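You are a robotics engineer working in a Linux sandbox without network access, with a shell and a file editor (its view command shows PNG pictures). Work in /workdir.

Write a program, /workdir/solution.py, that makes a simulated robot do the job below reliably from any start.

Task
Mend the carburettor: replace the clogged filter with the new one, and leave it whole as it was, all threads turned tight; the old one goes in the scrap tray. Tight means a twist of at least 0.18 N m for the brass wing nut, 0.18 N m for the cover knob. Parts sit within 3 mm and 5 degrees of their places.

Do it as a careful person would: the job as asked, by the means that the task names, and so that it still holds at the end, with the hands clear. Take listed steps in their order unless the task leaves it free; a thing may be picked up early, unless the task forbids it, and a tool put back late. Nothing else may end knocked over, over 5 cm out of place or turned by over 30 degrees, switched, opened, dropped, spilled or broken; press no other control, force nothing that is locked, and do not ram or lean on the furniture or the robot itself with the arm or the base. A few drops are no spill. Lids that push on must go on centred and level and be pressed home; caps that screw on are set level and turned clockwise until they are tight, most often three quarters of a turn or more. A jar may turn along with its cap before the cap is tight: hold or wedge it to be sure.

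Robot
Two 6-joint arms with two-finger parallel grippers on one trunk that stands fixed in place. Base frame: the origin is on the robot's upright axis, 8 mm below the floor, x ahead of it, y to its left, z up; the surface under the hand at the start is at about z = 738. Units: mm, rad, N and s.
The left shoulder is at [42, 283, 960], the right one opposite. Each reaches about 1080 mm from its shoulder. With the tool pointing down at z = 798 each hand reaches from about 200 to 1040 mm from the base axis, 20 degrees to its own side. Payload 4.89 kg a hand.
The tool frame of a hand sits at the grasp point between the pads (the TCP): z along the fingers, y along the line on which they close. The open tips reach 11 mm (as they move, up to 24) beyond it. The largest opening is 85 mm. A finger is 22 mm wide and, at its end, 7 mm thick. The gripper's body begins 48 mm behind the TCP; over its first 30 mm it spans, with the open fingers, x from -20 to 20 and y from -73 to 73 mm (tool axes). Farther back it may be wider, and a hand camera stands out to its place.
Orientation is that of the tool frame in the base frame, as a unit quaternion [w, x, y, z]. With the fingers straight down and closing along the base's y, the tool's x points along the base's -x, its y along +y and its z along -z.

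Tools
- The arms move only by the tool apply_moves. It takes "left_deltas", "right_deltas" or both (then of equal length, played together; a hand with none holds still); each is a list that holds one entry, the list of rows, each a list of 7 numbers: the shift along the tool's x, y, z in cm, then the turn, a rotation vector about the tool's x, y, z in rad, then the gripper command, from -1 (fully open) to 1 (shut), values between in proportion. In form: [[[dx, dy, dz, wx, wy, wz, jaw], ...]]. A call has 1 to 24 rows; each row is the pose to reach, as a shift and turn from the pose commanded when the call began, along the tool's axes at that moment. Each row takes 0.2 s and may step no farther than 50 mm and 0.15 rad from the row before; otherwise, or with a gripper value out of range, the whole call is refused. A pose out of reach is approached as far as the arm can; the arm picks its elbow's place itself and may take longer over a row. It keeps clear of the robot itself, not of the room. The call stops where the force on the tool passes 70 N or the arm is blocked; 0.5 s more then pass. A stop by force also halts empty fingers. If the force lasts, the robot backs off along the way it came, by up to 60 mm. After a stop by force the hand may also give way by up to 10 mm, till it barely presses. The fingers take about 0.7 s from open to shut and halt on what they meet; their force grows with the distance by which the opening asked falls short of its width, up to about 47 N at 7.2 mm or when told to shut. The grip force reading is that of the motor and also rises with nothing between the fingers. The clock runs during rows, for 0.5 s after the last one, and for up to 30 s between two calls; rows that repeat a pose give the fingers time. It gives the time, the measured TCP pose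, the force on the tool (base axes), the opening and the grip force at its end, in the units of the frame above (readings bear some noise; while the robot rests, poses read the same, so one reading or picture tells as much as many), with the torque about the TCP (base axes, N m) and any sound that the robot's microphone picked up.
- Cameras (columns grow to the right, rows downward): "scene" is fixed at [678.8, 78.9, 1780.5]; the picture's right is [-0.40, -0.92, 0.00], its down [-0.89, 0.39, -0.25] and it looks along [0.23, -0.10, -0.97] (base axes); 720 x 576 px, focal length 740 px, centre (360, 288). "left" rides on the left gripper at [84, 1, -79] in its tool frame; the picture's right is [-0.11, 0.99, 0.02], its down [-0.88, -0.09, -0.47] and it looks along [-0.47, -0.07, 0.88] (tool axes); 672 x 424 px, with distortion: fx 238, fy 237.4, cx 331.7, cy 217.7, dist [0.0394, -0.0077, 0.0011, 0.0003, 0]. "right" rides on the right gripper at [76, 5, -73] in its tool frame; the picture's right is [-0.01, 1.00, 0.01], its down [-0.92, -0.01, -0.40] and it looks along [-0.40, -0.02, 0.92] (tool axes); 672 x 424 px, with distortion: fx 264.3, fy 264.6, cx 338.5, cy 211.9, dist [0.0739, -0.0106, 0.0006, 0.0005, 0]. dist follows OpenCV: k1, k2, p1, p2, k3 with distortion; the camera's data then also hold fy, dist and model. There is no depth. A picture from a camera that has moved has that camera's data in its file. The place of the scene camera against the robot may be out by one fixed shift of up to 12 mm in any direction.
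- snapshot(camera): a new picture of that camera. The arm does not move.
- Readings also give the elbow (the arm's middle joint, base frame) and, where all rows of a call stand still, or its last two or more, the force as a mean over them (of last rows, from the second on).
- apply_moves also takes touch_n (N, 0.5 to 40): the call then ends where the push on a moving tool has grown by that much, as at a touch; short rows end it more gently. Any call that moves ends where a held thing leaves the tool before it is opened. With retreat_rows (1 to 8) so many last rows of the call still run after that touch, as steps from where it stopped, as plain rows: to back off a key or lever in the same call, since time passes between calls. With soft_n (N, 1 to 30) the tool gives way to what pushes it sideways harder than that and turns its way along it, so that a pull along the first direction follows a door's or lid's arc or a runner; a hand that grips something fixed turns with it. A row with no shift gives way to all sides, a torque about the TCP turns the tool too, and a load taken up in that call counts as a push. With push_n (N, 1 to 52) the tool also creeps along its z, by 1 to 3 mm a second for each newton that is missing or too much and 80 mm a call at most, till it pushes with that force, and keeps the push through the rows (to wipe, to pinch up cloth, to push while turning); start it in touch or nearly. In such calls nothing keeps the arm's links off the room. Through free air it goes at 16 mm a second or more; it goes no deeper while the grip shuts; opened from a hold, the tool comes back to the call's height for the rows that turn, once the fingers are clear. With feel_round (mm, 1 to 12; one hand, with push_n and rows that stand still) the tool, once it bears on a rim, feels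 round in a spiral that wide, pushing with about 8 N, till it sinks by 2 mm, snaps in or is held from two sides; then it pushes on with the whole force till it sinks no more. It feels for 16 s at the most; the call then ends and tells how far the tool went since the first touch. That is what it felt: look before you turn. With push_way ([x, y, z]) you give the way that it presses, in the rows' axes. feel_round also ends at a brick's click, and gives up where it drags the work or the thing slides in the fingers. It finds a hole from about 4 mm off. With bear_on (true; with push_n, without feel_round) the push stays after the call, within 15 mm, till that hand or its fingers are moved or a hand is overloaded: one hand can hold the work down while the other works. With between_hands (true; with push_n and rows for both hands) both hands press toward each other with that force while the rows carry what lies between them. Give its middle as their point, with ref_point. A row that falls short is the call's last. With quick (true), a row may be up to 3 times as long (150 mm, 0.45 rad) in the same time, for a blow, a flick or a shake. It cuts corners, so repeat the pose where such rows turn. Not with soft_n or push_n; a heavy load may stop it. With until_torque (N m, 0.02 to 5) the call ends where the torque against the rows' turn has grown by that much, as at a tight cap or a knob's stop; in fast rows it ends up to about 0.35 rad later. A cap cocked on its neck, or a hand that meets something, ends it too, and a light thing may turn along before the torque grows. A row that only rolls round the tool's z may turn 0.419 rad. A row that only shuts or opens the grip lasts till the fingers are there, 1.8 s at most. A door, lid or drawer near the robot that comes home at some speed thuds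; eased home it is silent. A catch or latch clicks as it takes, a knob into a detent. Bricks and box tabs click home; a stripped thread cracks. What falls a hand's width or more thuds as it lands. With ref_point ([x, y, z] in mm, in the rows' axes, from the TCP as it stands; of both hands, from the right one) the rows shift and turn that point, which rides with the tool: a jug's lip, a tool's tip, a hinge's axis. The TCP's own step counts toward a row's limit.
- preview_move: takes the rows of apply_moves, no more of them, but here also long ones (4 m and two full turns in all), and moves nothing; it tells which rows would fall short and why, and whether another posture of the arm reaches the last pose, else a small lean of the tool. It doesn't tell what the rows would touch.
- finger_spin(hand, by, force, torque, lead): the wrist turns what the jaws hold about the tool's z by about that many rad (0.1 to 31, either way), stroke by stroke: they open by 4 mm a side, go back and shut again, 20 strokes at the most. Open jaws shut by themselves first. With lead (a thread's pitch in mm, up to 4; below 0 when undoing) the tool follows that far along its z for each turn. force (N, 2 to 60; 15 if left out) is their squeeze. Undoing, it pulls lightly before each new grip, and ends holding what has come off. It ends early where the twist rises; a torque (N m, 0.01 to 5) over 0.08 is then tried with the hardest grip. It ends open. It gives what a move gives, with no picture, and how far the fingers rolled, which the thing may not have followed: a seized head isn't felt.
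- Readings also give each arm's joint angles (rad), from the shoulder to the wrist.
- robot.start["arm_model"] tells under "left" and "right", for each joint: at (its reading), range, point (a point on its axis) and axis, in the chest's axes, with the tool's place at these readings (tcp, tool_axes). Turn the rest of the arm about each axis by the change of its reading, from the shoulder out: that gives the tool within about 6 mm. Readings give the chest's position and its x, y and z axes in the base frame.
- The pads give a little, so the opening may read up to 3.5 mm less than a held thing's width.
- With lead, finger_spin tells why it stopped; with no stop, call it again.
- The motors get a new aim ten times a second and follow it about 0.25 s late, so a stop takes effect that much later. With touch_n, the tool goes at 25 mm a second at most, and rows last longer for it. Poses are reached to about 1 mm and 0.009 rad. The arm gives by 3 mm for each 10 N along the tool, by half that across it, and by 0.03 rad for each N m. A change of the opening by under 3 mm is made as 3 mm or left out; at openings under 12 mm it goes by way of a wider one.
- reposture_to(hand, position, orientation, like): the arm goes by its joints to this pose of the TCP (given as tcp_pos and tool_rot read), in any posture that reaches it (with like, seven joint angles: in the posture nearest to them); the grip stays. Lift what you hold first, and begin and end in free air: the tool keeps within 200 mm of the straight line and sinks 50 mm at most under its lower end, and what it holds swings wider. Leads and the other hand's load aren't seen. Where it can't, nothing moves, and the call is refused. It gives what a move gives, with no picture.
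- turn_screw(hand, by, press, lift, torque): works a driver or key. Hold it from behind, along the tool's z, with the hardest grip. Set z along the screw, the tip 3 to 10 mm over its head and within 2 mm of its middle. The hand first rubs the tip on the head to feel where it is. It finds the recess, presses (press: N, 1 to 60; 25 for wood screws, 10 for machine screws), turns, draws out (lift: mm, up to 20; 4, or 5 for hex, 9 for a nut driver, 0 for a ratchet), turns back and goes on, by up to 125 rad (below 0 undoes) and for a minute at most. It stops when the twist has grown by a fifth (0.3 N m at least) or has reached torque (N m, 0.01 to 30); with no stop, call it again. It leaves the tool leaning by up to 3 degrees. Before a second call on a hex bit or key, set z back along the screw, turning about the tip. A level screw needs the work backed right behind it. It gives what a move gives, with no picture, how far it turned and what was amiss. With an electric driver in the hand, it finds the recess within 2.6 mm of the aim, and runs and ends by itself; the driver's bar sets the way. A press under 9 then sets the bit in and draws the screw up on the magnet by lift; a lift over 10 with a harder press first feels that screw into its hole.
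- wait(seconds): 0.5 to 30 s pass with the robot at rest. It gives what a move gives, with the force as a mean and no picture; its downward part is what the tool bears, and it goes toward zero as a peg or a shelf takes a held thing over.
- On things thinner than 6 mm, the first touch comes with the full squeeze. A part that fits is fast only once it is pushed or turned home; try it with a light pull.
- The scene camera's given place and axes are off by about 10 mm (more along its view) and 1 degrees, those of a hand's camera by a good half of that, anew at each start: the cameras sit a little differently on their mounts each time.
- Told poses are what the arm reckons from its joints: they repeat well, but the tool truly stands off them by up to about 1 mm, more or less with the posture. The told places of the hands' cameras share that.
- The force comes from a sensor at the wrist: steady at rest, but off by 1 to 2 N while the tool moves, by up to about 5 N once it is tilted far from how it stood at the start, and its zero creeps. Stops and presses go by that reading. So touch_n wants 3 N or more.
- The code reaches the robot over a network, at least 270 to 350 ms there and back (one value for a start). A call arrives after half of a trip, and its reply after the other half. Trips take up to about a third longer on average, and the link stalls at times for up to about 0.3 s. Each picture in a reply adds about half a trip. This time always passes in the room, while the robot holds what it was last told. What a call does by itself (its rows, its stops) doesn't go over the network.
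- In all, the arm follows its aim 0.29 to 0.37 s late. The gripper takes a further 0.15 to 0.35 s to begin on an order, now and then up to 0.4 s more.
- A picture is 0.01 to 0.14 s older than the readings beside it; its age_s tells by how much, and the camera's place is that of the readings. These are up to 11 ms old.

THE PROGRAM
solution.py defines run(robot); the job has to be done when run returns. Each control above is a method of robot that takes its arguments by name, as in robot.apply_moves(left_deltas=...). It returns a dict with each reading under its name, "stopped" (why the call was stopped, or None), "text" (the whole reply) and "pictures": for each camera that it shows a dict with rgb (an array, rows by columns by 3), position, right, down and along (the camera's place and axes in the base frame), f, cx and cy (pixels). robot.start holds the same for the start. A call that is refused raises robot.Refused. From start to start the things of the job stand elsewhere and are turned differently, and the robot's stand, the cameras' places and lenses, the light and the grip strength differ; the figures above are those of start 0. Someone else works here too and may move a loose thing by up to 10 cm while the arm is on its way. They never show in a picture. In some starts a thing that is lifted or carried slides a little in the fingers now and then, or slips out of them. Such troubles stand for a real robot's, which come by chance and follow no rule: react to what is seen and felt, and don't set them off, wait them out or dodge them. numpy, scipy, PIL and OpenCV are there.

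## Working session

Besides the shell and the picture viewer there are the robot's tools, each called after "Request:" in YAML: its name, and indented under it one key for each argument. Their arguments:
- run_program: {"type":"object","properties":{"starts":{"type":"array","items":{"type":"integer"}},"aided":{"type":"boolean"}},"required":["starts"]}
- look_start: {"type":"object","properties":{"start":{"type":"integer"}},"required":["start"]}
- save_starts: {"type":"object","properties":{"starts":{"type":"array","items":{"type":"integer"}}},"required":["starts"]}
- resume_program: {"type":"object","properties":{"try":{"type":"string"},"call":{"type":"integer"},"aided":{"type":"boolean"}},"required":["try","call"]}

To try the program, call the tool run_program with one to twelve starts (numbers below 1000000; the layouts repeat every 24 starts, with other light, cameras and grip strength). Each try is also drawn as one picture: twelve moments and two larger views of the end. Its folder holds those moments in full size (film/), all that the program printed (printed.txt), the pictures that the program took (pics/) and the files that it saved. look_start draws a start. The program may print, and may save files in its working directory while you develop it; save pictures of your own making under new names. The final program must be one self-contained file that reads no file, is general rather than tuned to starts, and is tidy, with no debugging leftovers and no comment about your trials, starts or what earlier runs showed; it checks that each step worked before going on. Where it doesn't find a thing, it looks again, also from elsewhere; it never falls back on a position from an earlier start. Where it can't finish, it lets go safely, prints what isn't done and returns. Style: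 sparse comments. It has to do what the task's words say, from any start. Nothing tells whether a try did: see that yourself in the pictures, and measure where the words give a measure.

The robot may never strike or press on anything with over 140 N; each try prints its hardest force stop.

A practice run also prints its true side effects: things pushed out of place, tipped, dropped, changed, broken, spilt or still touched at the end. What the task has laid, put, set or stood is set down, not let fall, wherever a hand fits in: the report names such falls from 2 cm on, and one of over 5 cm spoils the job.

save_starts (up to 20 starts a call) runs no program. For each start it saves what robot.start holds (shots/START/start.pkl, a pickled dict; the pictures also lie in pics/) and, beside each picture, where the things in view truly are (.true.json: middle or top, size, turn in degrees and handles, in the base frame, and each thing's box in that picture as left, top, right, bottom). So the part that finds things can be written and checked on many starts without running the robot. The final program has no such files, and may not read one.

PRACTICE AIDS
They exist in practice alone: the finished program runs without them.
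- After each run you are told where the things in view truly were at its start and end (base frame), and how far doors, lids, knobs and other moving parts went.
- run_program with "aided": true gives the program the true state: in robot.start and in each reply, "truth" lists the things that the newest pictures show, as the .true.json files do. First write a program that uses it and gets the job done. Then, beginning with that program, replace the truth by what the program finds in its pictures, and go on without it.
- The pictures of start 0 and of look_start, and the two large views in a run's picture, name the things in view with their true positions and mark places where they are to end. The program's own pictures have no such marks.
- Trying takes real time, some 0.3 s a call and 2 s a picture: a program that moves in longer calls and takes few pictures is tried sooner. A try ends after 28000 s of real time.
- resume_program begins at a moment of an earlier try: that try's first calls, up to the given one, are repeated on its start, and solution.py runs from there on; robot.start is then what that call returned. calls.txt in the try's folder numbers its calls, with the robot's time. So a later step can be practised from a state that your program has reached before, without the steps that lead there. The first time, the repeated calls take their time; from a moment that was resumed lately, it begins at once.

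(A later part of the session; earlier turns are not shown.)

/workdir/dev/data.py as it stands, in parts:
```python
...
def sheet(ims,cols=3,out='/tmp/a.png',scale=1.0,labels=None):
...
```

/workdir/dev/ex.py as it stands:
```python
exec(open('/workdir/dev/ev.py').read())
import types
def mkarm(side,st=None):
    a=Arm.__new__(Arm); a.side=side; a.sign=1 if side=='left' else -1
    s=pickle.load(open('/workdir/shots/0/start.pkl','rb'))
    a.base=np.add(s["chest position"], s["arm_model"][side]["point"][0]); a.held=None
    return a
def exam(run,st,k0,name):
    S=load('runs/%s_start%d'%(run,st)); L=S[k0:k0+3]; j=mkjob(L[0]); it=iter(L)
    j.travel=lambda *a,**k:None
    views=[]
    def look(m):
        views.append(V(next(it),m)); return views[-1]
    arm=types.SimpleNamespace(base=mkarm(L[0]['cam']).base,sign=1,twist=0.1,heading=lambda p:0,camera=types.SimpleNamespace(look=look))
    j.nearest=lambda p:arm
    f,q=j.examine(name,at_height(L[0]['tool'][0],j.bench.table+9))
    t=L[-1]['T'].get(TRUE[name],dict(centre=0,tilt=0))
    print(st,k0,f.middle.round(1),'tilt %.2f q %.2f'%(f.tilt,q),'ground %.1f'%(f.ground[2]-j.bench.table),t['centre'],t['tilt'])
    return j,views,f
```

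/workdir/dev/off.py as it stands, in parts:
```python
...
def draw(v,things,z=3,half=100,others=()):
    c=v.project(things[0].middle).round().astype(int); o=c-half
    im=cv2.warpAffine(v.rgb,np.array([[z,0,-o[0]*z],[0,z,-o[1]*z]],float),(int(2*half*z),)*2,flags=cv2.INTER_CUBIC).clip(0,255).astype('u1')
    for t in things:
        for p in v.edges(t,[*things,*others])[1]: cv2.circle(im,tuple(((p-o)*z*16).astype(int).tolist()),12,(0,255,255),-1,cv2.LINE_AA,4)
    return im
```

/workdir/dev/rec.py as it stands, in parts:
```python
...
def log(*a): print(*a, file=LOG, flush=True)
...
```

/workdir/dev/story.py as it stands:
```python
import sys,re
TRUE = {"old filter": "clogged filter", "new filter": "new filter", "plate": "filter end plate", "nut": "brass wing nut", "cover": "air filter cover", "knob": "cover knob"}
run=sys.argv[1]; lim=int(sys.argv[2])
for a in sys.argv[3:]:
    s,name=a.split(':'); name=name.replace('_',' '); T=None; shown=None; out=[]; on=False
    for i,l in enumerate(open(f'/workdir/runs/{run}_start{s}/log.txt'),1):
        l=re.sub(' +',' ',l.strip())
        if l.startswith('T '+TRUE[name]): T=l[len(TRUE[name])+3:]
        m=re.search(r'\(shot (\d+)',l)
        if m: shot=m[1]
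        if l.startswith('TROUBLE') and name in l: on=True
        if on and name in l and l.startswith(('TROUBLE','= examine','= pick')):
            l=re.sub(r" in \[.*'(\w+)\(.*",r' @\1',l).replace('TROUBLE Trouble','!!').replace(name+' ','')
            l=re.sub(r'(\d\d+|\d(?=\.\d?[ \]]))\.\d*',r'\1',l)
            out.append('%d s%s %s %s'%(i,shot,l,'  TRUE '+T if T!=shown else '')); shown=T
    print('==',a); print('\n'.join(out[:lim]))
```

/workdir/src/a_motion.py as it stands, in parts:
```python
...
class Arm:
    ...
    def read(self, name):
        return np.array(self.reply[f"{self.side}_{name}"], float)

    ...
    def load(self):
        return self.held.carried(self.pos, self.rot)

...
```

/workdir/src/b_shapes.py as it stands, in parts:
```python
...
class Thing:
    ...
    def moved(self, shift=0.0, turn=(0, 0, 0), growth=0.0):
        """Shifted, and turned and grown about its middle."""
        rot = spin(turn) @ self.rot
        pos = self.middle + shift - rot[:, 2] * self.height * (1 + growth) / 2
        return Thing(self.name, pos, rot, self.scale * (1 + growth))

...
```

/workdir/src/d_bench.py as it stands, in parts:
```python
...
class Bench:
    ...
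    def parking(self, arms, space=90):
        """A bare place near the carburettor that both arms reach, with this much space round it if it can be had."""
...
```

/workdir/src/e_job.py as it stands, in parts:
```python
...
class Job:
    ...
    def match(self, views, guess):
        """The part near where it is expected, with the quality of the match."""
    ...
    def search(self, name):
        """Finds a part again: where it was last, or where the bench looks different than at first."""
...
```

Request:
run_program:
  starts: [212,222,223,224,225,226,227,228,229,230,231,232]
  aided: true

```text
start 212: the program ran to its end; ended at 986 s after 472 calls; force stops 0; side effects: none; picture: runs/033_start212/film.png
truly, at the start (base frame, mm): mower carburettor middle [861.0, -9.0, 792.0], turned -110.0 degrees; new filter middle [879.0, 200.0, 755.0], turned -42.0 degrees; air filter cover middle [861.0, -9.0, 812.0], turned -110.0 degrees; cover knob middle [861.0, -9.0, 864.0], turned -132.0 degrees; scrap tray top [910.0, -268.0, 725.0], turned -127.0 degrees; scrap tray middle [910.0, -268.0, 734.0], turned -127.0 degrees
truly, at the end (base frame, mm): mower carburettor middle [858.0, -10.0, 792.0], turned -114.0 degrees; new filter middle [858.0, -10.0, 797.0], turned -60.0 degrees; filter end plate middle [858.0, -10.0, 826.0], turned -114.0 degrees; air filter cover middle [857.0, -10.0, 812.0], turned -164.0 degrees; cover knob middle [858.0, -10.0, 862.0], turned 4.0 degrees; clogged filter middle [913.0, -266.0, 750.0], turned -127.0 degrees; scrap tray top [910.0, -268.0, 725.0], turned -127.0 degrees
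Trouble: the cover slipped out of the fingers
The filter is changed, both threads are tight, and the old filter is in the scrap tray.

start 222: the program ran to its end; ended at 650 s after 279 calls; force stops 0; side effects: ac cover on the floor; picture: runs/033_start222/film.png
truly, at the start (base frame, mm): mower carburettor middle [830.0, 99.0, 789.0], turned -37.0 degrees; new filter middle [969.0, 361.0, 755.0], turned 139.0 degrees; air filter cover middle [830.0, 99.0, 807.0], turned -37.0 degrees; cover knob middle [830.0, 99.0, 853.0], turned -37.0 degrees; scrap tray top [965.0, -89.0, 727.0], turned -57.0 degrees; scrap tray middle [965.0, -89.0, 736.0], turned -57.0 degrees
truly, at the end (base frame, mm): mower carburettor middle [830.0, 99.0, 789.0], turned -37.0 degrees; new filter middle [969.0, 361.0, 755.0], turned 139.0 degrees; filter end plate middle [830.0, 99.0, 820.0], turned -37.0 degrees; brass wing nut middle [830.0, 99.0, 831.0], turned -37.0 degrees; cover knob middle [724.0, -49.0, 731.0], turned -145.0 degrees; clogged filter middle [830.0, 99.0, 793.0], turned -37.0 degrees; scrap tray top [965.0, -89.0, 727.0], turned -57.0 degrees
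Trouble: the cover slipped out of the fingers
Trouble: the cover is not to be found
Trouble: the cover is not to be found
Trouble: the cover is not to be found
Trouble: the cover is not to be found
Trouble: the cover is not to be found
Trouble: the cover is not to be found
Trouble: the cover is not to be found
Trouble: the cover is not to be found
Not done: take off cover
Not done: take off nut
Not done: take off plate
Not done: scrap old filter
Not done: put back new filter
Not done: put back plate
Not done: put back nut
Not done: put back cover
Not done: put back knob

start 223: the program ran to its end; ended at 1273 s after 597 calls; force stops 0; side effects: none; picture: runs/033_start223/film.png
truly, at the start (base frame, mm): mower carburettor middle [832.0, 184.0, 798.0], turned -64.0 degrees; new filter middle [746.0, 349.0, 752.0], turned 46.0 degrees; air filter cover middle [832.0, 184.0, 818.0], turned -64.0 degrees; cover knob middle [832.0, 184.0, 869.0], turned -162.0 degrees; scrap tray top [887.0, -90.0, 730.0], turned -72.0 degrees; scrap tray middle [887.0, -90.0, 741.0], turned -72.0 degrees
truly, at the end (base frame, mm): mower carburettor middle [833.0, 184.0, 798.0], turned -64.0 degrees; air filter cover middle [832.0, 185.0, 818.0], turned -65.0 degrees; cover knob middle [833.0, 184.0, 868.0], turned 169.0 degrees; clogged filter middle [889.0, -88.0, 756.0], turned -81.0 degrees; scrap tray top [887.0, -90.0, 730.0], turned -72.0 degrees
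Trouble: the nut slipped out of the fingers
Trouble: no hand gets at the nut
Trouble: the nut is not where it was
The filter is changed, both threads are tight, and the old filter is in the scrap tray.

start 224: the program ran to its end; ended at 1051 s after 527 calls; force stops 0; side effects: none; picture: runs/033_start224/film.png
truly, at the start (base frame, mm): mower carburettor middle [805.0, 77.0, 813.0], turned -77.0 degrees; new filter middle [895.0, 278.0, 774.0], turned -35.0 degrees; air filter cover middle [805.0, 77.0, 833.0], turned -77.0 degrees; cover knob middle [805.0, 77.0, 886.0], turned 63.0 degrees; scrap tray top [922.0, -118.0, 743.0], turned -66.0 degrees; air cleaner board middle [871.0, 362.0, 744.0], turned -82.0 degrees
truly, at the end (base frame, mm): mower carburettor middle [806.0, 76.0, 813.0], turned -77.0 degrees; air filter cover middle [805.0, 76.0, 833.0], turned -77.0 degrees; cover knob middle [806.0, 76.0, 884.0], turned -173.0 degrees; clogged filter middle [923.0, -118.0, 769.0], turned -90.0 degrees; scrap tray top [922.0, -118.0, 743.0], turned -66.0 degrees
Trouble: the nut slipped out of the fingers
The filter is changed, both threads are tight, and the old filter is in the scrap tray.

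start 225: the program ran to its end; ended at 1048 s after 520 calls; force stops 0; side effects: none; picture: runs/033_start225/film.png
truly, at the start (base frame, mm): mower carburettor middle [808.0, 90.0, 792.0], turned -89.0 degrees; new filter middle [960.0, 319.0, 751.0], turned 173.0 degrees; air filter cover middle [808.0, 90.0, 812.0], turned -89.0 degrees; cover knob middle [808.0, 90.0, 861.0], turned -89.0 degrees; scrap tray top [923.0, -143.0, 727.0], turned -115.0 degrees
truly, at the end (base frame, mm): mower carburettor middle [807.0, 93.0, 792.0], turned -89.0 degrees; air filter cover middle [807.0, 93.0, 812.0], turned -90.0 degrees; cover knob middle [807.0, 93.0, 861.0], turned -29.0 degrees; clogged filter middle [926.0, -139.0, 751.0], turned -103.0 degrees; scrap tray top [923.0, -143.0, 727.0], turned -115.0 degrees
Trouble: the new filter slipped out of the fingers
Trouble: the plate slipped out of the fingers
The filter is changed, both threads are tight, and the old filter is in the scrap tray.

start 226: the program ran to its end; ended at 1902 s after 815 calls; force stops 0; side effects: none; picture: runs/033_start226/film.png
truly, at the start (base frame, mm): mower carburettor middle [918.0, 170.0, 805.0], turned -118.0 degrees; new filter middle [798.0, 419.0, 770.0], turned -84.0 degrees; air filter cover middle [918.0, 170.0, 824.0], turned -118.0 degrees; cover knob middle [918.0, 170.0, 873.0], turned 86.0 degrees; scrap tray top [974.0, -119.0, 741.0], turned -76.0 degrees
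truly, at the end (base frame, mm): mower carburettor middle [919.0, 170.0, 805.0], turned -118.0 degrees; air filter cover middle [919.0, 170.0, 824.0], turned -109.0 degrees; cover knob middle [919.0, 170.0, 871.0], turned 74.0 degrees; clogged filter middle [979.0, -123.0, 765.0], turned -122.0 degrees; scrap tray top [974.0, -119.0, 741.0], turned -76.0 degrees
Trouble: the nut slipped out of the fingers
Trouble: the plate slipped out of the fingers
Trouble: the old filter slipped out of the fingers
Trouble: the nut slipped out of the fingers
Trouble: the cover is not where it was
Trouble: the knob is not where it was
Trouble: the knob slipped out of the fingers
Trouble: the knob slipped out of the fingers
The filter is changed, both threads are tight, and the old filter is in the scrap tray.

start 227: the program ran to its end; ended at 1462 s after 713 calls; force stops 0; side effects: none; picture: runs/033_start227/film.png
truly, at the start (base frame, mm): mower carburettor middle [837.0, 100.0, 795.0], turned -62.0 degrees; new filter middle [976.0, 335.0, 760.0], turned -63.0 degrees; air filter cover middle [837.0, 100.0, 814.0], turned -62.0 degrees; cover knob middle [837.0, 100.0, 861.0], turned -62.0 degrees; scrap tray top [892.0, -145.0, 732.0], turned -48.0 degrees; scrap tray middle [892.0, -145.0, 743.0], turned -48.0 degrees; air cleaner board middle [908.0, 394.0, 732.0], turned -63.0 degrees
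truly, at the end (base frame, mm): mower carburettor middle [842.0, 100.0, 795.0], turned -66.0 degrees; air filter cover middle [842.0, 100.0, 814.0], turned -66.0 degrees; cover knob middle [842.0, 100.0, 861.0], turned 62.0 degrees; clogged filter middle [894.0, -148.0, 756.0], turned 109.0 degrees; scrap tray top [892.0, -145.0, 732.0], turned -48.0 degrees
Trouble: the plate slipped out of the fingers
Trouble: the old filter slipped out of the fingers
Trouble: the new filter slipped out of the fingers
Trouble: the plate is not where it was
Trouble: the nut slipped out of the fingers
Trouble: the nut slipped out of the fingers
The filter is changed, both threads are tight, and the old filter is in the scrap tray.

start 228: the program ran to its end; ended at 1999 s after 894 calls; force stops 0; side effects: none; picture: runs/033_start228/film.png
truly, at the start (base frame, mm): mower carburettor middle [906.0, 167.0, 811.0], turned -5.0 degrees; new filter middle [869.0, 423.0, 770.0], turned -13.0 degrees; air filter cover middle [906.0, 167.0, 832.0], turned -5.0 degrees; cover knob middle [906.0, 167.0, 885.0], turned -5.0 degrees; scrap tray top [1011.0, -56.0, 738.0], turned -89.0 degrees
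truly, at the end (base frame, mm): mower carburettor middle [906.0, 167.0, 811.0], turned -5.0 degrees; air filter cover middle [906.0, 166.0, 832.0], turned -45.0 degrees; cover knob middle [906.0, 167.0, 885.0], turned -82.0 degrees; clogged filter middle [998.0, -99.0, 765.0], turned -45.0 degrees; scrap tray top [1011.0, -57.0, 738.0], turned -88.0 degrees
Trouble: the cover slipped out of the fingers
Trouble: the nut slipped out of the fingers
Trouble: the old filter slipped out of the fingers
Trouble: the new filter slipped out of the fingers
Trouble: the plate slipped out of the fingers
Trouble: the nut slipped out of the fingers
Trouble: the left hand was stopped in row 1 (left hand): the held thing left the tool; the commanded pose is now the measured one
Trouble: the fingers did not close on the nut
Trouble: the nut slipped out of the fingers
Trouble: the cover slipped out of the fingers
Trouble: the knob slipped out of the fingers
The filter is changed, both threads are tight, and the old filter is in the scrap tray.

start 229: the program ran to its end; ended at 1673 s after 742 calls; force stops 0; side effects: none; picture: runs/033_start229/film.png
truly, at the start (base frame, mm): mower carburettor middle [823.0, 157.0, 807.0], turned -128.0 degrees; new filter middle [788.0, 380.0, 769.0], turned 123.0 degrees; air filter cover middle [823.0, 157.0, 827.0], turned -128.0 degrees; cover knob middle [823.0, 157.0, 877.0], turned -128.0 degrees; scrap tray top [860.0, -85.0, 740.0], turned -114.0 degrees; air cleaner board middle [826.0, 453.0, 740.0], turned -92.0 degrees
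truly, at the end (base frame, mm): mower carburettor middle [824.0, 156.0, 807.0], turned -128.0 degrees; air filter cover middle [824.0, 156.0, 827.0], turned 43.0 degrees; cover knob middle [824.0, 156.0, 877.0], turned 35.0 degrees; clogged filter middle [876.0, -86.0, 765.0], turned 128.0 degrees; scrap tray top [871.0, -90.0, 740.0], turned -118.0 degrees
Trouble: the cover slipped out of the fingers
Trouble: the plate slipped out of the fingers
Trouble: the old filter slipped out of the fingers
Trouble: the nut slipped out of the fingers
The filter is changed, both threads are tight, and the old filter is in the scrap tray.

start 230: the program ran to its end; ended at 1372 s after 568 calls; force stops 0; side effects: none; picture: runs/033_start230/film.png
truly, at the start (base frame, mm): mower carburettor middle [864.0, 186.0, 797.0], turned -65.0 degrees; new filter middle [908.0, 422.0, 760.0], turned -126.0 degrees; air filter cover middle [864.0, 186.0, 817.0], turned -65.0 degrees; cover knob middle [864.0, 186.0, 867.0], turned -65.0 degrees; scrap tray top [1001.0, -55.0, 729.0], turned -89.0 degrees; air cleaner board middle [952.0, 475.0, 730.0], turned -82.0 degrees
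truly, at the end (base frame, mm): 
Trouble: the cover slipped out of the fingers
Trouble: the old filter slipped out of the fingers
Trouble: the plate slipped out of the fingers
Trouble: the nut slipped out of the fingers
Trouble: the fingers did not close on the nut
Trouble: the fingers did not close on the nut
Trouble: the fingers did not close on the nut
Trouble: the fingers did not close on the nut
Trouble: the fingers did not close on the nut
Trouble: the fingers did not close on the nut
Trouble: the fingers did not close on the nut
Trouble: the fingers did not close on the nut
Not done: put back nut
Not done: put back cover
Not done: put back knob

start 231: the program ran to its end; ended at 1389 s after 651 calls; force stops 0; side effects: none; picture: runs/033_start231/film.png
truly, at the start (base frame, mm): mower carburettor middle [756.0, -43.0, 807.0], turned -88.0 degrees; new filter middle [848.0, 254.0, 769.0], turned 45.0 degrees; air filter cover middle [756.0, -43.0, 828.0], turned -88.0 degrees; cover knob middle [756.0, -43.0, 880.0], turned -88.0 degrees; scrap tray top [844.0, -298.0, 737.0], turned -62.0 degrees; scrap tray middle [844.0, -298.0, 747.0], turned -62.0 degrees
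truly, at the end (base frame, mm): mower carburettor middle [756.0, -43.0, 807.0], turned -88.0 degrees; new filter middle [756.0, -43.0, 812.0], turned 16.0 degrees; filter end plate middle [756.0, -43.0, 842.0], turned -101.0 degrees; air filter cover middle [756.0, -43.0, 828.0], turned -99.0 degrees; brass wing nut middle [756.0, -43.0, 855.0], turned -105.0 degrees; cover knob middle [756.0, -43.0, 880.0], turned 165.0 degrees; clogged filter middle [851.0, -295.0, 764.0], turned -107.0 degrees; scrap tray top [844.0, -298.0, 737.0], turned -62.0 degrees
Trouble: the knob slipped out of the fingers
Trouble: the cover slipped out of the fingers
Trouble: the plate slipped out of the fingers
Trouble: the new filter slipped out of the fingers
Trouble: the nut slipped out of the fingers
The filter is changed, both threads are tight, and the old filter is in the scrap tray.

start 232: the program ran to its end; ended at 2029 s after 653 calls; force stops 0; side effects: ac knob on the floor; picture: runs/033_start232/film.png
truly, at the start (base frame, mm): mower carburettor middle [828.0, 96.0, 794.0], turned -79.0 degrees; new filter middle [954.0, 346.0, 758.0], turned 131.0 degrees; air filter cover middle [828.0, 96.0, 813.0], turned -79.0 degrees; cover knob middle [828.0, 96.0, 863.0], turned -84.0 degrees; scrap tray top [977.0, -141.0, 728.0], turned -74.0 degrees; air cleaner board middle [959.0, 399.0, 728.0], turned -67.0 degrees
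truly, at the end (base frame, mm): mower carburettor middle [828.0, 96.0, 794.0], turned -79.0 degrees; new filter middle [954.0, 346.0, 758.0], turned 131.0 degrees; air filter cover middle [828.0, 96.0, 813.0], turned -79.0 degrees; cover knob middle [457.0, 353.0, 2.0], turned 140.0 degrees; scrap tray top [977.0, -141.0, 728.0], turned -74.0 degrees
Trouble: the knob slipped out of the fingers
Trouble: the knob is not to be found
Trouble: the knob is not to be found
Trouble: the knob is not to be found
Trouble: the knob is not to be found
Trouble: the knob is not to be found
Trouble: the knob is not to be found
Trouble: the knob is not to be found
Trouble: the knob is not to be found
Not done: take off knob
Not done: take off cover
Not done: take off nut
Not done: take off plate
Not done: scrap old filter
Not done: put back new filter
Not done: put back plate
Not done: put back nut
Not done: put back cover
Not done: put back knob
```

```bash
cd /workdir; python dev/sum.py 033; for s in 220 217; do echo == $s; grep -E "^> |T air filter cover|= pick|tighten\(" runs/032_start$s/log.txt | awk '{k=$0; if ($1=="T") {y=$9; if (y!=last) print; last=y} else print}' | cut -c1-110; done; python dev/story.py 033 14 230:nut 222:cover 232:knob | cut -c1-200
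```

```text
033_start212 fil(0,0,t0,z0) pla(0,0,t0,z0) nut(0,0,t0,z-1) cov(-1,0,t0,z-1) kno(0,0,t0,z0) carb(-3,-1,y-4) covyaw -50 tw [(5, 0.38, 0.42), (9, 0.41, 0.43)] holds 4 low 10 tr 1
033_start222 tw [] holds 1 low 1 tr 9
033_start223 fil(0,1,t0,z0) pla(0,0,t0,z0) nut(0,0,t0,z0) cov(-1,1,t0,z0) kno(0,0,t0,z0) carb(1,0,y0) covyaw -1 tw [(12, 0.45, 0.51), (7, 0.49, 0.5)] holds 4 low 12 tr 3
033_start224 fil(1,-1,t0,z0) pla(1,-1,t0,z0) nut(0,0,t0,z0) cov(-1,0,t0,z0) kno(0,0,t0,z0) carb(1,-1,y0) covyaw 0 tw [(13, 0.37, 0.52), (8, 0.34, 0.42)] holds 4 low 11 tr 1
033_start225 fil(0,0,t0,z0) pla(0,-1,t0,z0) nut(0,0,t0,z0) cov(0,0,t0,z0) kno(0,0,t0,z1) carb(-1,3,y1) covyaw -2 tw [(7, 0.46, 0.55), (9, 0.47, 0.52)] holds 4 low 10 tr 2
033_start226 fil(-1,0,t0,z0) pla(-1,0,t0,z0) nut(0,0,t0,z0) cov(0,0,t0,z0) kno(0,0,t0,z0) carb(1,0,y0) covyaw 9 tw [(15, 0.38, 0.54), (7, 0.4, 0.4)] holds 4 low 11 tr 8
033_start227 fil(-1,0,t0,z0) pla(0,0,t0,z0) nut(0,0,t0,z0) cov(0,0,t0,z0) kno(0,0,t0,z0) carb(5,0,y-4) covyaw 0 tw [(7, 0.41, 0.51), (11, 0.5, 0.51)] holds 4 low 13 tr 6
== 220
> get_bearings()
      T air filter cover [827, 28, 821] yaw -108 tilt 0 [783, 859]
> take_off(knob)
> take_off(cover)
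= pick(cover) left
      T air filter cover [735, -129, 920] yaw -128 tilt 1 [882, 959]
> take_off(nut)
> take_off(plate)
= pick(plate) left
> scrap(old filter)
= pick(old filter [ 906.   -210.    739.65]) right
> put_back(new filter)
= pick(new filter [826.96  28.05 868.74]) left
> put_back(plate)
= pick(plate [826.93  27.9  868.74]) left
> put_back(nut)
= pick(nut [827.28  27.85 868.74]) left
>>> tighten(left nut)
   #345 snap left tighten(left nut) locate(left nut) (shot 73)
= tighten(left nut) True
> put_back(cover)
      T air filter cover [735, -129, 774] yaw -129 tilt 0 [736, 812]
= pick(cover [827.19  27.83 868.74]) left
      T air filter cover [826, 29, 919] yaw -117 tilt 1 [880, 957]
> put_back(knob)
= pick(knob [826.76  27.93 868.74]) left
      T air filter cover [828, 28, 821] yaw -118 tilt 0 [783, 859]
>>> tighten(left knob)
   #435 snap left tighten(left knob) locate(left knob) (shot 88)
= tighten(left knob) True
> free_hands()
== 217
> get_bearings()
      T air filter cover [837, 161, 822] yaw -61 tilt 0 [784, 860]
> take_off(knob)
> take_off(cover)
= pick(cover) left
      T air filter cover [639, 167, 922] yaw -63 tilt 0 [884, 960]
> take_off(nut)
> take_off(plate)
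= pick(plate) left
> scrap(old filter)
= pick(old filter [921.   -99.   741.44]) right
> put_back(new filter)
= pick(new filter [837.08 160.55 870.26]) left
> put_back(plate)
> free_hands()
> search(plate)
> put_back(plate)
= pick(plate [836.49 160.96 870.26]) left
> put_back(nut)
= pick(nut [836.87 160.86 870.26]) left
>>> tighten(left nut)
   #422 snap left tighten(left nut) locate(left nut) (shot 86)
= tighten(left nut) True
> put_back(cover)
= pick(cover [836.27 160.68 870.26]) left
      T air filter cover [638, 167, 924] yaw -59 tilt 0 [885, 962]
      T air filter cover [838, 159, 923] yaw -56 tilt 1 [884, 961]
> put_back(knob)
= pick(knob [836.17 161.05 870.26]) left
>>> tighten(left knob)
   #524 snap left tighten(left knob) locate(left knob) (shot 102)
= tighten(left knob) True
> free_hands()
== 230:nut
926 s89 !! the slipped out of the fingers @put_on   TRUE [767, -6, 733] yaw 67 tilt 0 [725, 742]
1064 s92 = examine([842 134 907]) (<[806 116 735] tilt 1.66 yaw -1.18> 0.62) 
1174 s95 = examine([802 114 735]) (<[806 116 735] tilt 1.68 yaw -1.15> 0.59) 
1189 s95 !! the fingers did not close on the @pick 
1305 s98 = examine([802 114 735]) (<[806 117 736] tilt 1.69 yaw -1.17> 0.63) 
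1320 s98 !! the fingers did not close on the @pick 
1436 s101 = examine([801 115 735]) (<[806 117 736] tilt 1.70 yaw -1.18> 0.62) 
1451 s101 !! the fingers did not close on the @pick 
1567 s104 = examine([801 115 735]) (<[807 118 736] tilt 1.74 yaw -1.22> 0.59) 
1582 s104 !! the fingers did not close on the @pick 
1698 s107 = examine([803 116 735]) (<[807 118 736] tilt 1.75 yaw -1.22> 0.59) 
1713 s107 !! the fingers did not close on the @pick 
1829 s110 = examine([803 117 736]) (<[807 119 736] tilt 1.69 yaw -1.25> 0.58) 
1844 s110 !! the fingers did not close on the @pick 
== 222:cover
236 s33 !! the slipped out of the fingers @park   TRUE [568, 294, 762] yaw -44 tilt 2 [722, 801]
285 s36 = examine([800 114 923]) (<[820 101 768] tilt 0.01 yaw -0.00> 0.00)   TRUE [-65, 277, 29] yaw 75 tilt 90 [-18, 75]
299 s39 !! the is not to be found @search 
343 s42 = examine([800 114 923]) (<[820 101 768] tilt 0.01 yaw 0.00> 0.00) 
355 s45 !! the is not to be found @search 
399 s48 = examine([800 114 923]) (<[820 102 768] tilt 0.01 yaw -0.00> 0.00) 
411 s51 !! the is not to be found @search 
455 s54 = examine([800 114 923]) (<[820 101 768] tilt 0.01 yaw -0.00> 0.00) 
467 s57 !! the is not to be found @search 
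511 s60 = examine([800 114 923]) (<[819 102 768] tilt 0.01 yaw 0.00> 0.00) 
523 s63 !! the is not to be found @search 
567 s66 = examine([800 114 923]) (<[820 101 768] tilt 0.02 yaw 0.00> 0.00) 
579 s69 !! the is not to be found @search 
623 s72 = examine([800 114 923]) (<[820 102 768] tilt 0.01 yaw -0.00> 0.00) 
== 232:knob
176 s28 !! the slipped out of the fingers @park   TRUE [673, 66, 739] yaw 38 tilt 90 [719, 760]
273 s31 = examine([732 42 903]) (<[810 67 749] tilt 3.10 yaw -0.02> 0.24)   TRUE [457, 353, 2] yaw 140 tilt 180 [-6, 11]
382 s37 = examine([516 210 743]) (<[513 219 753] tilt 1.66 yaw -0.07> 0.23) 
383 s37 !! the is not to be found @search 
477 s40 = examine([732 42 903]) (<[810 67 751] tilt 3.08 yaw -0.04> 0.25) 
585 s46 = examine([513 213 731]) (<[518 193 729] tilt 0.97 yaw 0.14> 0.24) 
682 s49 = examine([894 300 755]) (<[918 281 732] tilt 0.97 yaw -0.59> 0.30) 
779 s52 = examine([957 288 731]) (<[929 277 731] tilt 0.89 yaw -1.79> 0.29) 
876 s55 = examine([1053 336 743]) (<[1067 342 730 ] tilt 1.03 yaw -1.19> 0.28) 
877 s55 !! the is not to be found @search 
971 s58 = examine([732 42 903]) (<[813 52 737] tilt 1.58 yaw 3.12> 0.26) 
1077 s64 = examine([753 81 791]) (<[779 58 736] tilt 0.05 yaw 0.64> 0.26) 
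1157 s67 = examine([1113 201 779]) (<[1135 213 730] tilt 0.85 yaw 0.79> 0.40) 
1254 s70 = examine([975 303 743]) (<[933 316 732] tilt 0.94 yaw -1.49> 0.24) Traceback (most recent call last):
  File "/workdir/dev/sum.py", line 10, in <module>
    if l.startswith('> put_back(cover') and T and not out: out=[off(N[n]) for n in('new filter','plate','nut')]
                                                                ~~~^^^^^^
  File "/workdir/dev/sum.py", line 5, in off
    c=T['mower carburettor']; t=T[n]; return '%s(%d,%d,t%d,z%d)'%(n.split()[-1][:3],t[0]-c[0],t[1]-c[1],t[4],round(t[5]-c[5]-{'filter':51.85,'plate':103.6,'nut':111.8,'cover':51.85,'knob':135}[n.split()[-1]]*(c[6]-c[5])/146))
                                ~^^^
KeyError: 'filter end plate'
```

```bash
cd /workdir && awk '/^> take_off\(cover/,/^> take_off\(nut/' runs/032_start220/log.txt | grep -E "^   #|T air" | grep -v snap| sed -E 's/ F \[.*//' | cut -c1-150; echo;  awk '/^> put_back\(cover/,/^> put_back\(knob/' runs/032_start220/log.txt | grep -E "^   #|T air" | grep -v snap | sed -E 's/ F \[.*//'| cut -c1-150; sed -n 1175,1192p runs/033_start230/log.txt | cut -c1-230; python - <<'EOF'
exec(open('/workdir/dev/ex.py').read())
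j,views,f=exam('033',230,93,'nut')
print(f.rot, j.bench.base.pos)
sheet([draw(v,[f],z=5,half=60) for v in views]+[draw(v,[f.moved(growth=-0.99)],z=5,half=60) for v in views],3)
EOF
```

```text
   #118 t245 l  n3 [   0.      0.   -101.04    0.      0.      0.     -0.13]  p [663.5, 90.3, 904.0] q6 2.698
   #119 t247 l  n5 [158.14 -65.61  -5.3   -0.     0.35   0.01  -0.44]  p [823.9, 31.3, 909.0] q6 2.677
   #121 t251 l  n1 [-13.24  -0.27  35.66   0.     0.    -0.    -0.44] {'touch_n': 6} p [823.8, 31.3, 870.7] q6 2.677
   #122 t252 l  n1 [-0.67  0.31  1.57  0.    0.    0.   -0.44]  p [823.8, 31.3, 869.2] q6 2.677
   #124 t255 l  n1 [0.   0.   0.   0.   0.   0.   0.11]  p [823.6, 31.3, 868.9] q6 2.677
   #125 t260 l  n3 [ 32.11   0.   -87.97   0.     0.     0.     0.11] {'touch_n': 9} p [823.6, 31.4, 962.6] q6 2.677
      T air filter cover [827, 28, 914] yaw -108 tilt 0 [877, 952]
   #126 t261 l  n1 [ 2.34  0.   -6.41  0.    0.    0.    0.11]  p [823.7, 31.3, 969.8] q6 2.677
      T air filter cover [827, 28, 922] yaw -108 tilt 0 [884, 960]
   #127 t263 l  n5 [ 39.11 175.93  14.28  -0.07   0.     0.2    0.11]  p [732.6, -125.8, 968.5] q6 2.679
      T air filter cover [735, -129, 920] yaw -128 tilt 1 [882, 959]
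   #128 t265 l  n3 [-40.52   0.   111.02   0.     0.     0.     0.11]  p [733.1, -124.9, 851.1] q6 2.679
      T air filter cover [736, -128, 803] yaw -128 tilt 1 [765, 841]
   #129 t268 l  n12 [-13.53   0.    37.07   0.     0.     0.     0.11] {'touch_n': 3.5} p [733.4, -125.5, 822.4] q6 2.679
      T air filter cover [736, -128, 774] yaw -128 tilt 0 [736, 812]
   #130 t269 l  n1 [ 0.    0.    0.    0.    0.    0.   -0.44]  p [733.3, -125.5, 822.5] q6 2.679
   #131 t271 l  n1 [ 13.72   0.   -37.57   0.     0.     0.    -0.44]  p [733.2, -124.5, 861.7] q6 2.677

   #363 t728 l  n1 [ 0.    0.   -9.38  0.    0.    0.   -0.04]  p [828.2, 27.6, 903.4] q6 0.887
   #364 t730 l  n5 [ 0.    0.    0.   -0.   -0.   -1.81 -0.04]  p [828.3, 27.8, 903.1] q6 2.693
   #365 t733 l  n5 [ 38.16 174.92   0.    -0.03   0.35   0.2   -0.44]  p [734.9, -125.2, 903.8] q6 2.69
   #366 t734 l  n2 [-14.45   0.    39.58   0.     0.     0.    -0.44]  p [734.9, -125.5, 861.2] q6 2.691
   #368 t737 l  n1 [-13.23   0.3   35.78  -0.     0.     0.    -0.44] {'touch_n': 6} p [735.2, -125.7, 823.5] q6 2.691
   #369 t739 l  n1 [-3.07  1.27  1.07  0.   -0.    0.   -0.44]  p [732.1, -124.3, 821.6] q6 2.691
   #371 t742 l  n1 [0.   0.   0.   0.   0.   0.   0.11]  p [731.8, -124.2, 821.5] q6 2.691
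      T air filter cover [735, -129, 774] yaw -129 tilt 0 [736, 812]
   #372 t743 l  n4 [  50.15    0.   -139.46    0.      0.      0.      0.11]  p [731.8, -123.5, 969.4] q6 2.691
      T air filter cover [735, -128, 922] yaw -129 tilt 0 [884, 960]
   #373 t745 l  n5 [ -70.23 -163.95  -25.25    0.07    0.     -0.2     0.11]  p [823.2, 31.5, 969.7] q6 2.688
      T air filter cover [826, 29, 919] yaw -117 tilt 1 [880, 957]
   #375 t747 l  n1 [ 0.47 -0.12  1.76  0.    0.    0.    0.11]  p [824.4, 31.3, 967.5] q6 2.688
      T air filter cover [827, 29, 916] yaw -117 tilt 1 [878, 955]
   #376 t748 l  n1 [-0.49  0.55  1.42  0.    0.    0.    0.11]  p [824.1, 30.2, 966.6] q6 2.69
      T air filter cover [827, 28, 916] yaw -117 tilt 1 [877, 954]
   #377 t750 l  n1 [-0.98 -0.47  1.24  0.    0.    0.    0.11]  p [823.2, 31.5, 965.3] q6 2.688
      T air filter cover [826, 29, 914] yaw -117 tilt 1 [876, 953]
   #378 t753 l  n2 [-23.46   0.    65.25   0.     0.     0.     0.11] {'touch_n': 5} p [823.4, 31.0, 895.6] q6 2.69
      T air filter cover [826, 29, 845] yaw -117 tilt 1 [806, 883]
   #380 t755 l  n1 [ 0.94 -0.17  1.93  0.    0.    0.    0.11]  p [824.8, 30.0, 893.8] q6 2.69
      T air filter cover [828, 28, 843] yaw -117 tilt 1 [804, 881]
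   #381 t758 l  n9 [-10.62   0.    29.54   0.     0.     0.     0.11] {'touch_n': 3.5} p [824.8, 30.2, 871.8] q6 2.69
      T air filter cover [827, 28, 821] yaw -117 tilt 0 [783, 859]
   #382 t760 l  n1 [ 0.    0.    0.    0.    0.    0.   -0.44]  p [824.8, 30.2, 871.8] q6 2.69
   #383 t761 l  n1 [ 10.15   0.   -28.23   0.     0.     0.    -0.44]  p [824.9, 30.5, 901.7] q6 2.69
> put_back(nut)
>> put_on(nut)
>>> fetch(nut [863.27 184.32 869.34])
>>>> pick(nut)
>>>>> approach(left nut None)
   #433 t932 l  n4 [ 0.    0.    0.    0.    0.    1.44 -1.  ]  p [802.3, 114.2, 903.8] q6 0.661 F [1.3, -0.4, 0.1] M [0.04, 0.17, -0.02] g 85.2 0.0 
   #434 t934 l  n6 [14.72 -0.02  0.    0.   -0.65  0.01 -0.22]  p [789.1, 108.4, 903.8] q6 0.681 F [0.3, 0.1, 0.3] M [-0.04, -0.01, -0.02] g 52.4 0.0 
   #435 t936 l  n3 [66.73  0.   87.77  0.    0.    0.   -0.22]  p [788.9, 108.2, 793.5] q6 0.681 F [0.7, -0.3, -0.3] M [0.02, -0.01, 0.05] g 52.4 0.2 
= locate(left nut) <nut [806.3 116.1 735.8] tilt 1.68 yaw -1.15>
   #436 t939 l  n1 [23.    0.   30.25  0.    0.    0.   -0.22] {'touch_n': 6} p [789.0, 108.6, 755.6] q6 0.681 F [0.1, -0.3, 0.0] M [0.01, -0.06, 0.02] g 52.4 0.1 
   #437 t940 l  n1 [ 0.73 -0.36  1.34  0.    0.    0.   -0.22]  p [789.0, 108.6, 754.3] q6 0.681 F [-0.2, -0.2, -0.2] M [0.01, -0.1, -0.01] g 52.4 0.0 
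= locate(left nut) <nut [806.3 116.1 735.8] tilt 1.68 yaw -1.15>
= approach(left nut None) <nut [806.3 116.1 735.8] tilt 1.68 yaw -1.15>
   #438 t942 l  n1 [0.   0.   0.   0.   0.   0.   0.33]  p [789.3, 108.0, 755.5] q6 0.681 F [-0.13, -0.23, 1.77] M [0.01, -0.1, -0.05] g 28.4 0.4 
TROUBLE Trouble the fingers did not close on the nut in ['put_back(nut)', 'put_on(nut)', 'fetch(nut [863.27 184.32 869.34])', 'pick(nut)']
> free_hands()
   #439 t943 l  n1 [ 0.    0.    0.    0.    0.    0.   -0.22]  p [789.2, 108.0, 754.4] q6 0.681 F [0.36, 0.02, 0.64] M [-0.06, -0.04, -0.03] g 52.4 0.1 
   #440 t945 l  n4 [ -90.2     0.72 -118.4     0.      0.     -0.     -0.22]  p [789.3, 109.0, 902.5] q6 0.679 F [0.0, -0.9, -0.9] M [0.1, -0.14, 0.04] g 52.4 0.0 
230 93 [802.2 114.2 735.3] tilt 1.68 q 0.59 ground 0.2 [767.0, -6.0, 733.0] 0
[[ 0.41 -0.14 -0.9 ]
 [-0.91  0.05 -0.42]
 [ 0.1   0.99 -0.11]] [863.27 184.32 727.64]
```

View /tmp/a.png

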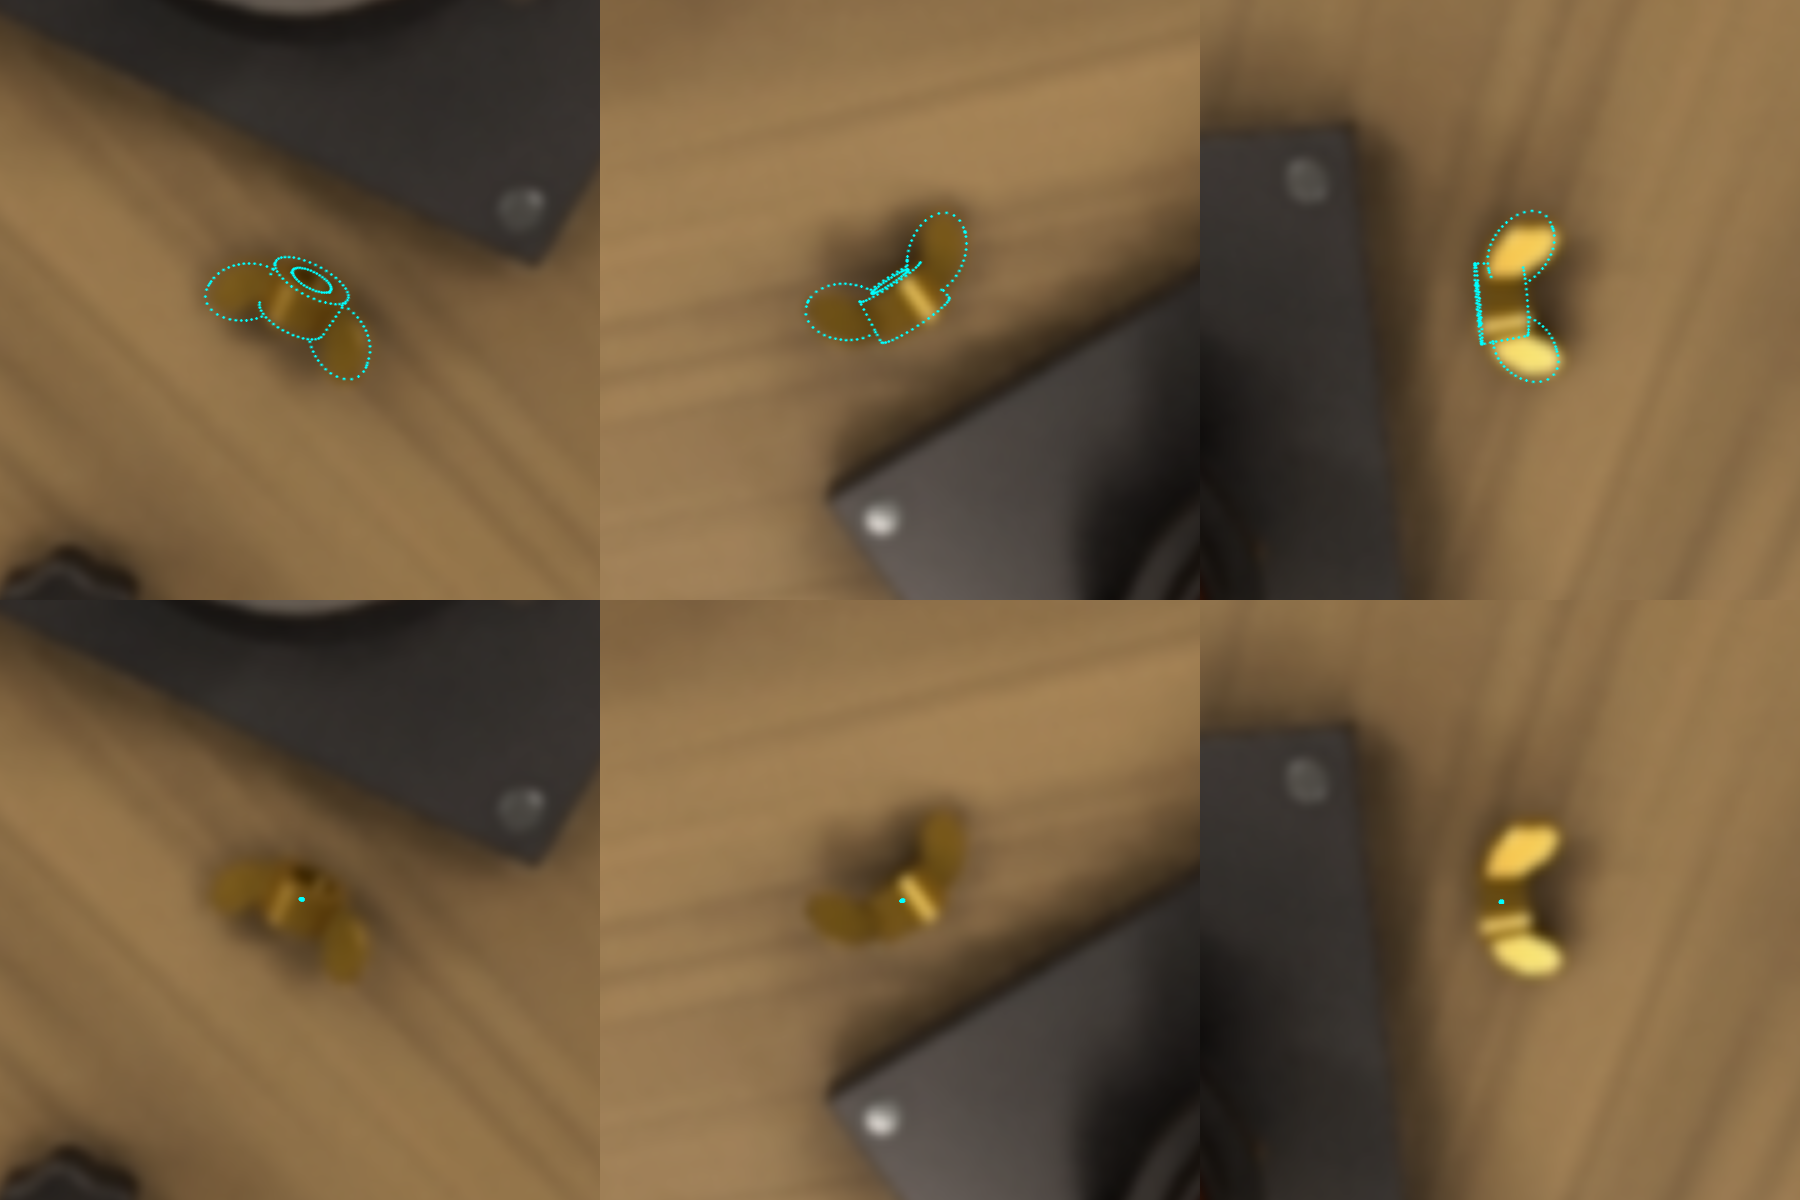

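```bash
cd /workdir && cat > dev/nutg.py <<'EOF'
import re,glob,sys,numpy as np
for d in sorted(x for p in sys.argv[1:] for x in glob.glob('runs/%s_*/log.txt'%p)):
    L=open(d).read().split('\n'); table=None; T=''; n=0
    for i,l in enumerate(L):
        m=re.match(r'= parking.*?([\d.]+) *\]$',l)
        if m: table=float(m[1])
        if 'T brass' in l: T=l.split('nut')[1]
        m=re.match(r'= approach\(\w+ nut.*<nut \[(.*?)\] tilt ([\d.]+)',l)
        if m and float(m[2])>0.4 and n<4:
            n+=1
            pos=np.array(m[1].split(),float); P=lambda l:np.array(eval(re.search(r' p (\[.*?\])',l)[1]))
            a=[x for x in L[i-5:i] if 'touch_n' in x][0]; r=np.array(re.search(r'n\d+ \[(.*?)\]',a)[1].split(),float); lean=-np.arctan2(r[0],r[2])
            b=[x for x in L[i-5:i] if ' p [' in x][-1]; c=L[i+1]
            nxt=[x for x in L[i+1:i+22] if x.startswith('TROUBLE')]
            print(d[5:17],'tilt',m[2],'lean %.2f'%lean,'nutz %.1f'%(pos[2]-table),'dxy %.1f'%np.hypot(*(P(b)-pos)[:2]),'z %.1f -> %.1f'%(P(b)[2]-table,P(c)[2]-table),re.search(r' g \S+ \S+',c)[0],T,nxt[0][16:50] if nxt else '')
EOF
python dev/nutg.py 028 029 033; grep -h "brass" shots/2*/pics/*.true.json | head -1 | cut -c1-10; python - <<'EOF'
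exec(open('/workdir/dev/ex.py').read())
for st in (230,223,224,226):
    S=load('runs/033_start%d'%st); print(st,S[-2]['T'].get('brass wing nut'),S[-2]['base'])
EOF
```

```text
230 {'name': 'brass wing nut', 'centre': [767.0, -6.0, 733.0], 'size': [34.0, 16.0, 16.0], 'yaw': 67.0, 'tilt': 0, 'foot_top_z': [725.0, 742.0]} {'name': 'base', 'pos': array([863.32, 184.32, 727.64]), 'rot': array([[-0.43, -0.9 ,  0.  ],
       [ 0.9 , -0.43,  0.  ],
       [ 0.  ,  0.  ,  1.  ]]), 'scale': np.float64(0.9706000913050997)}
223 {'name': 'brass wing nut', 'centre': [833.0, 184.0, 844.0], 'size': [35.0, 16.0, 16.0], 'yaw': -165.0, 'tilt': 0, 'foot_top_z': [836.0, 852.0]} {'name': 'base', 'pos': array([833.03, 184.05, 726.17]), 'rot': array([[-0.44, -0.9 ,  0.  ],
       [ 0.9 , -0.44,  0.  ],
       [ 0.  ,  0.  ,  1.  ]]), 'scale': np.float64(0.9831468681926332)}
224 {'name': 'brass wing nut', 'centre': [806.0, 76.0, 860.0], 'size': [35.0, 17.0, 17.0], 'yaw': 50.0, 'tilt': 0, 'foot_top_z': [852.0, 868.0]} {'name': 'base', 'pos': array([805.96,  75.63, 739.16]), 'rot': array([[-0.23, -0.97,  0.  ],
       [ 0.97, -0.23,  0.  ],
       [ 0.  ,  0.  ,  1.  ]]), 'scale': np.float64(1.0049637859838094)}
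226 {'name': 'brass wing nut', 'centre': [919.0, 170.0, 849.0], 'size': [33.0, 15.0, 15.0], 'yaw': -138.0, 'tilt': 0, 'foot_top_z': [841.0, 856.0]} {'name': 'base', 'pos': array([918.96, 168.92, 736.59]), 'rot': array([[ 0.46, -0.89,  0.  ],
       [ 0.89,  0.46,  0.  ],
       [ 0.  ,  0.  ,  1.  ]]), 'scale': np.float64(0.9392709853736384)}Traceback (most recent call last):
  File "/workdir/dev/nutg.py", line 12, in <module>
    a=[x for x in L[i-5:i] if 'touch_n' in x][0]; r=np.array(re.search(r'n\d+ \[(.*?)\]',a)[1].split(),float); lean=-np.arctan2(r[0],r[2])
      ~~~~~~~~~~~~~~~~~~~~~~~~~~~~~~~~~~~~~~~^^^
IndexError: list index out of range
```

```bash
cd /workdir && sed -i "s/a=\[x for x in L\[i-5:i\] if 'touch_n' in x\]\[0\]/a=[x for x in L[i-25:i] if 'touch_n' in x][-1]/; s/L\[i-5:i\]/L[i-25:i]/" dev/nutg.py; python dev/nutg.py 029 033
```

```text
029_start112 tilt 1.66 lean -0.35 nutz 8.0 dxy 13.1 z 26.6 -> 26.8  g 33.2 25.3  [799, -39, 730] yaw 82 tilt 96 [717, 743] 
029_start115 tilt 3.14 lean -0.64 nutz 16.1 dxy 8.9 z 28.4 -> 28.3  g 15.6 33.2  [734, 50, 729] yaw -57 tilt 180 [721, 737] the nut slipped out of the fingers
029_start98/ tilt 1.70 lean 0.34 nutz 8.5 dxy 10.7 z 27.1 -> 28.8  g 28.1 0.9  [762, 14, 733] yaw -151 tilt 96 [721, 746] the left hand was stopped in row 1
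029_start98/ tilt 2.21 lean 0.34 nutz 10.6 dxy 10.4 z 26.9 -> 26.9  g 32.9 57.3  [763, 8, 733] yaw -144 tilt 127 [722, 743] 
029_start98/ tilt 2.23 lean -0.00 nutz 10.9 dxy 8.9 z 23.7 -> 23.9  g 33.1 59.0  [698, 31, 733] yaw -34 tilt 127 [722, 743] 
029_start98/ tilt 2.23 lean 0.00 nutz 10.9 dxy 8.8 z 24.4 -> 24.6  g 32.9 57.2  [700, 32, 733] yaw -31 tilt 127 [722, 743] 
033_start226 tilt 1.67 lean -0.65 nutz 8.3 dxy 18.7 z 27.4 -> 27.3  g 32.4 18.0  [755, 39, 743] yaw -96 tilt 96 [730, 756] the nut slipped out of the fingers
033_start226 tilt 1.69 lean -0.65 nutz 7.3 dxy 17.6 z 25.2 -> 25.6  g 32.8 20.5  [807, -1, 743] yaw -25 tilt 96 [730, 756] 
033_start227 tilt 2.20 lean -0.65 nutz 10.8 dxy 15.0 z 27.2 -> 27.4  g 32.3 46.8  [773, 40, 734] yaw -44 tilt 127 [723, 745] 
033_start227 tilt 2.22 lean -0.65 nutz 10.6 dxy 15.2 z 27.0 -> 27.1  g 32.3 47.4  [709, -79, 734] yaw 122 tilt 127 [723, 745] 
033_start228 tilt 1.67 lean -0.65 nutz 9.2 dxy 19.7 z 26.9 -> 26.2  g 36.3 43.8  the nut slipped out of the fingers
033_start228 tilt 1.70 lean 0.35 nutz 9.2 dxy 13.7 z 26.8 -> 29.9  g 31.3 0.5  the left hand was stopped in row 1
033_start228 tilt 1.76 lean 0.35 nutz 10.1 dxy 13.6 z 27.6 -> 29.3  g 31.3 0.2  the fingers did not close on the n
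033_start228 tilt 1.70 lean 0.45 nutz 9.0 dxy 15.3 z 26.7 -> 26.8  g 36.3 43.4  the nut slipped out of the fingers
033_start229 tilt 3.14 lean -0.65 nutz 16.5 dxy 6.3 z 26.8 -> 26.8  g 34.3 44.9  [662, -27, 744] yaw 69 tilt 180 [735, 752] 
033_start229 tilt 2.21 lean -0.35 nutz 11.3 dxy 9.5 z 27.1 -> 27.1  g 34.3 45.0  [614, 52, 742] yaw -159 tilt 127 [730, 753] 
033_start230 tilt 1.68 lean -0.65 nutz 8.2 dxy 18.9 z 26.7 -> 27.9  g 28.4 0.4  [767, -6, 733] yaw 67 tilt 0 [725, 742] the fingers did not close on the n
033_start230 tilt 1.69 lean -0.65 nutz 8.5 dxy 18.1 z 26.3 -> 28.1  g 28.4 0.3  [767, -6, 733] yaw 67 tilt 0 [725, 742] the fingers did not close on the n
033_start230 tilt 1.70 lean -0.65 nutz 8.5 dxy 18.6 z 26.9 -> 28.0  g 28.8 0.3  [767, -6, 733] yaw 67 tilt 0 [725, 742] the fingers did not close on the n
033_start230 tilt 1.74 lean -0.65 nutz 8.7 dxy 18.5 z 26.4 -> 28.0  g 28.4 0.6  [767, -6, 733] yaw 67 tilt 0 [725, 742] the fingers did not close on the n
```

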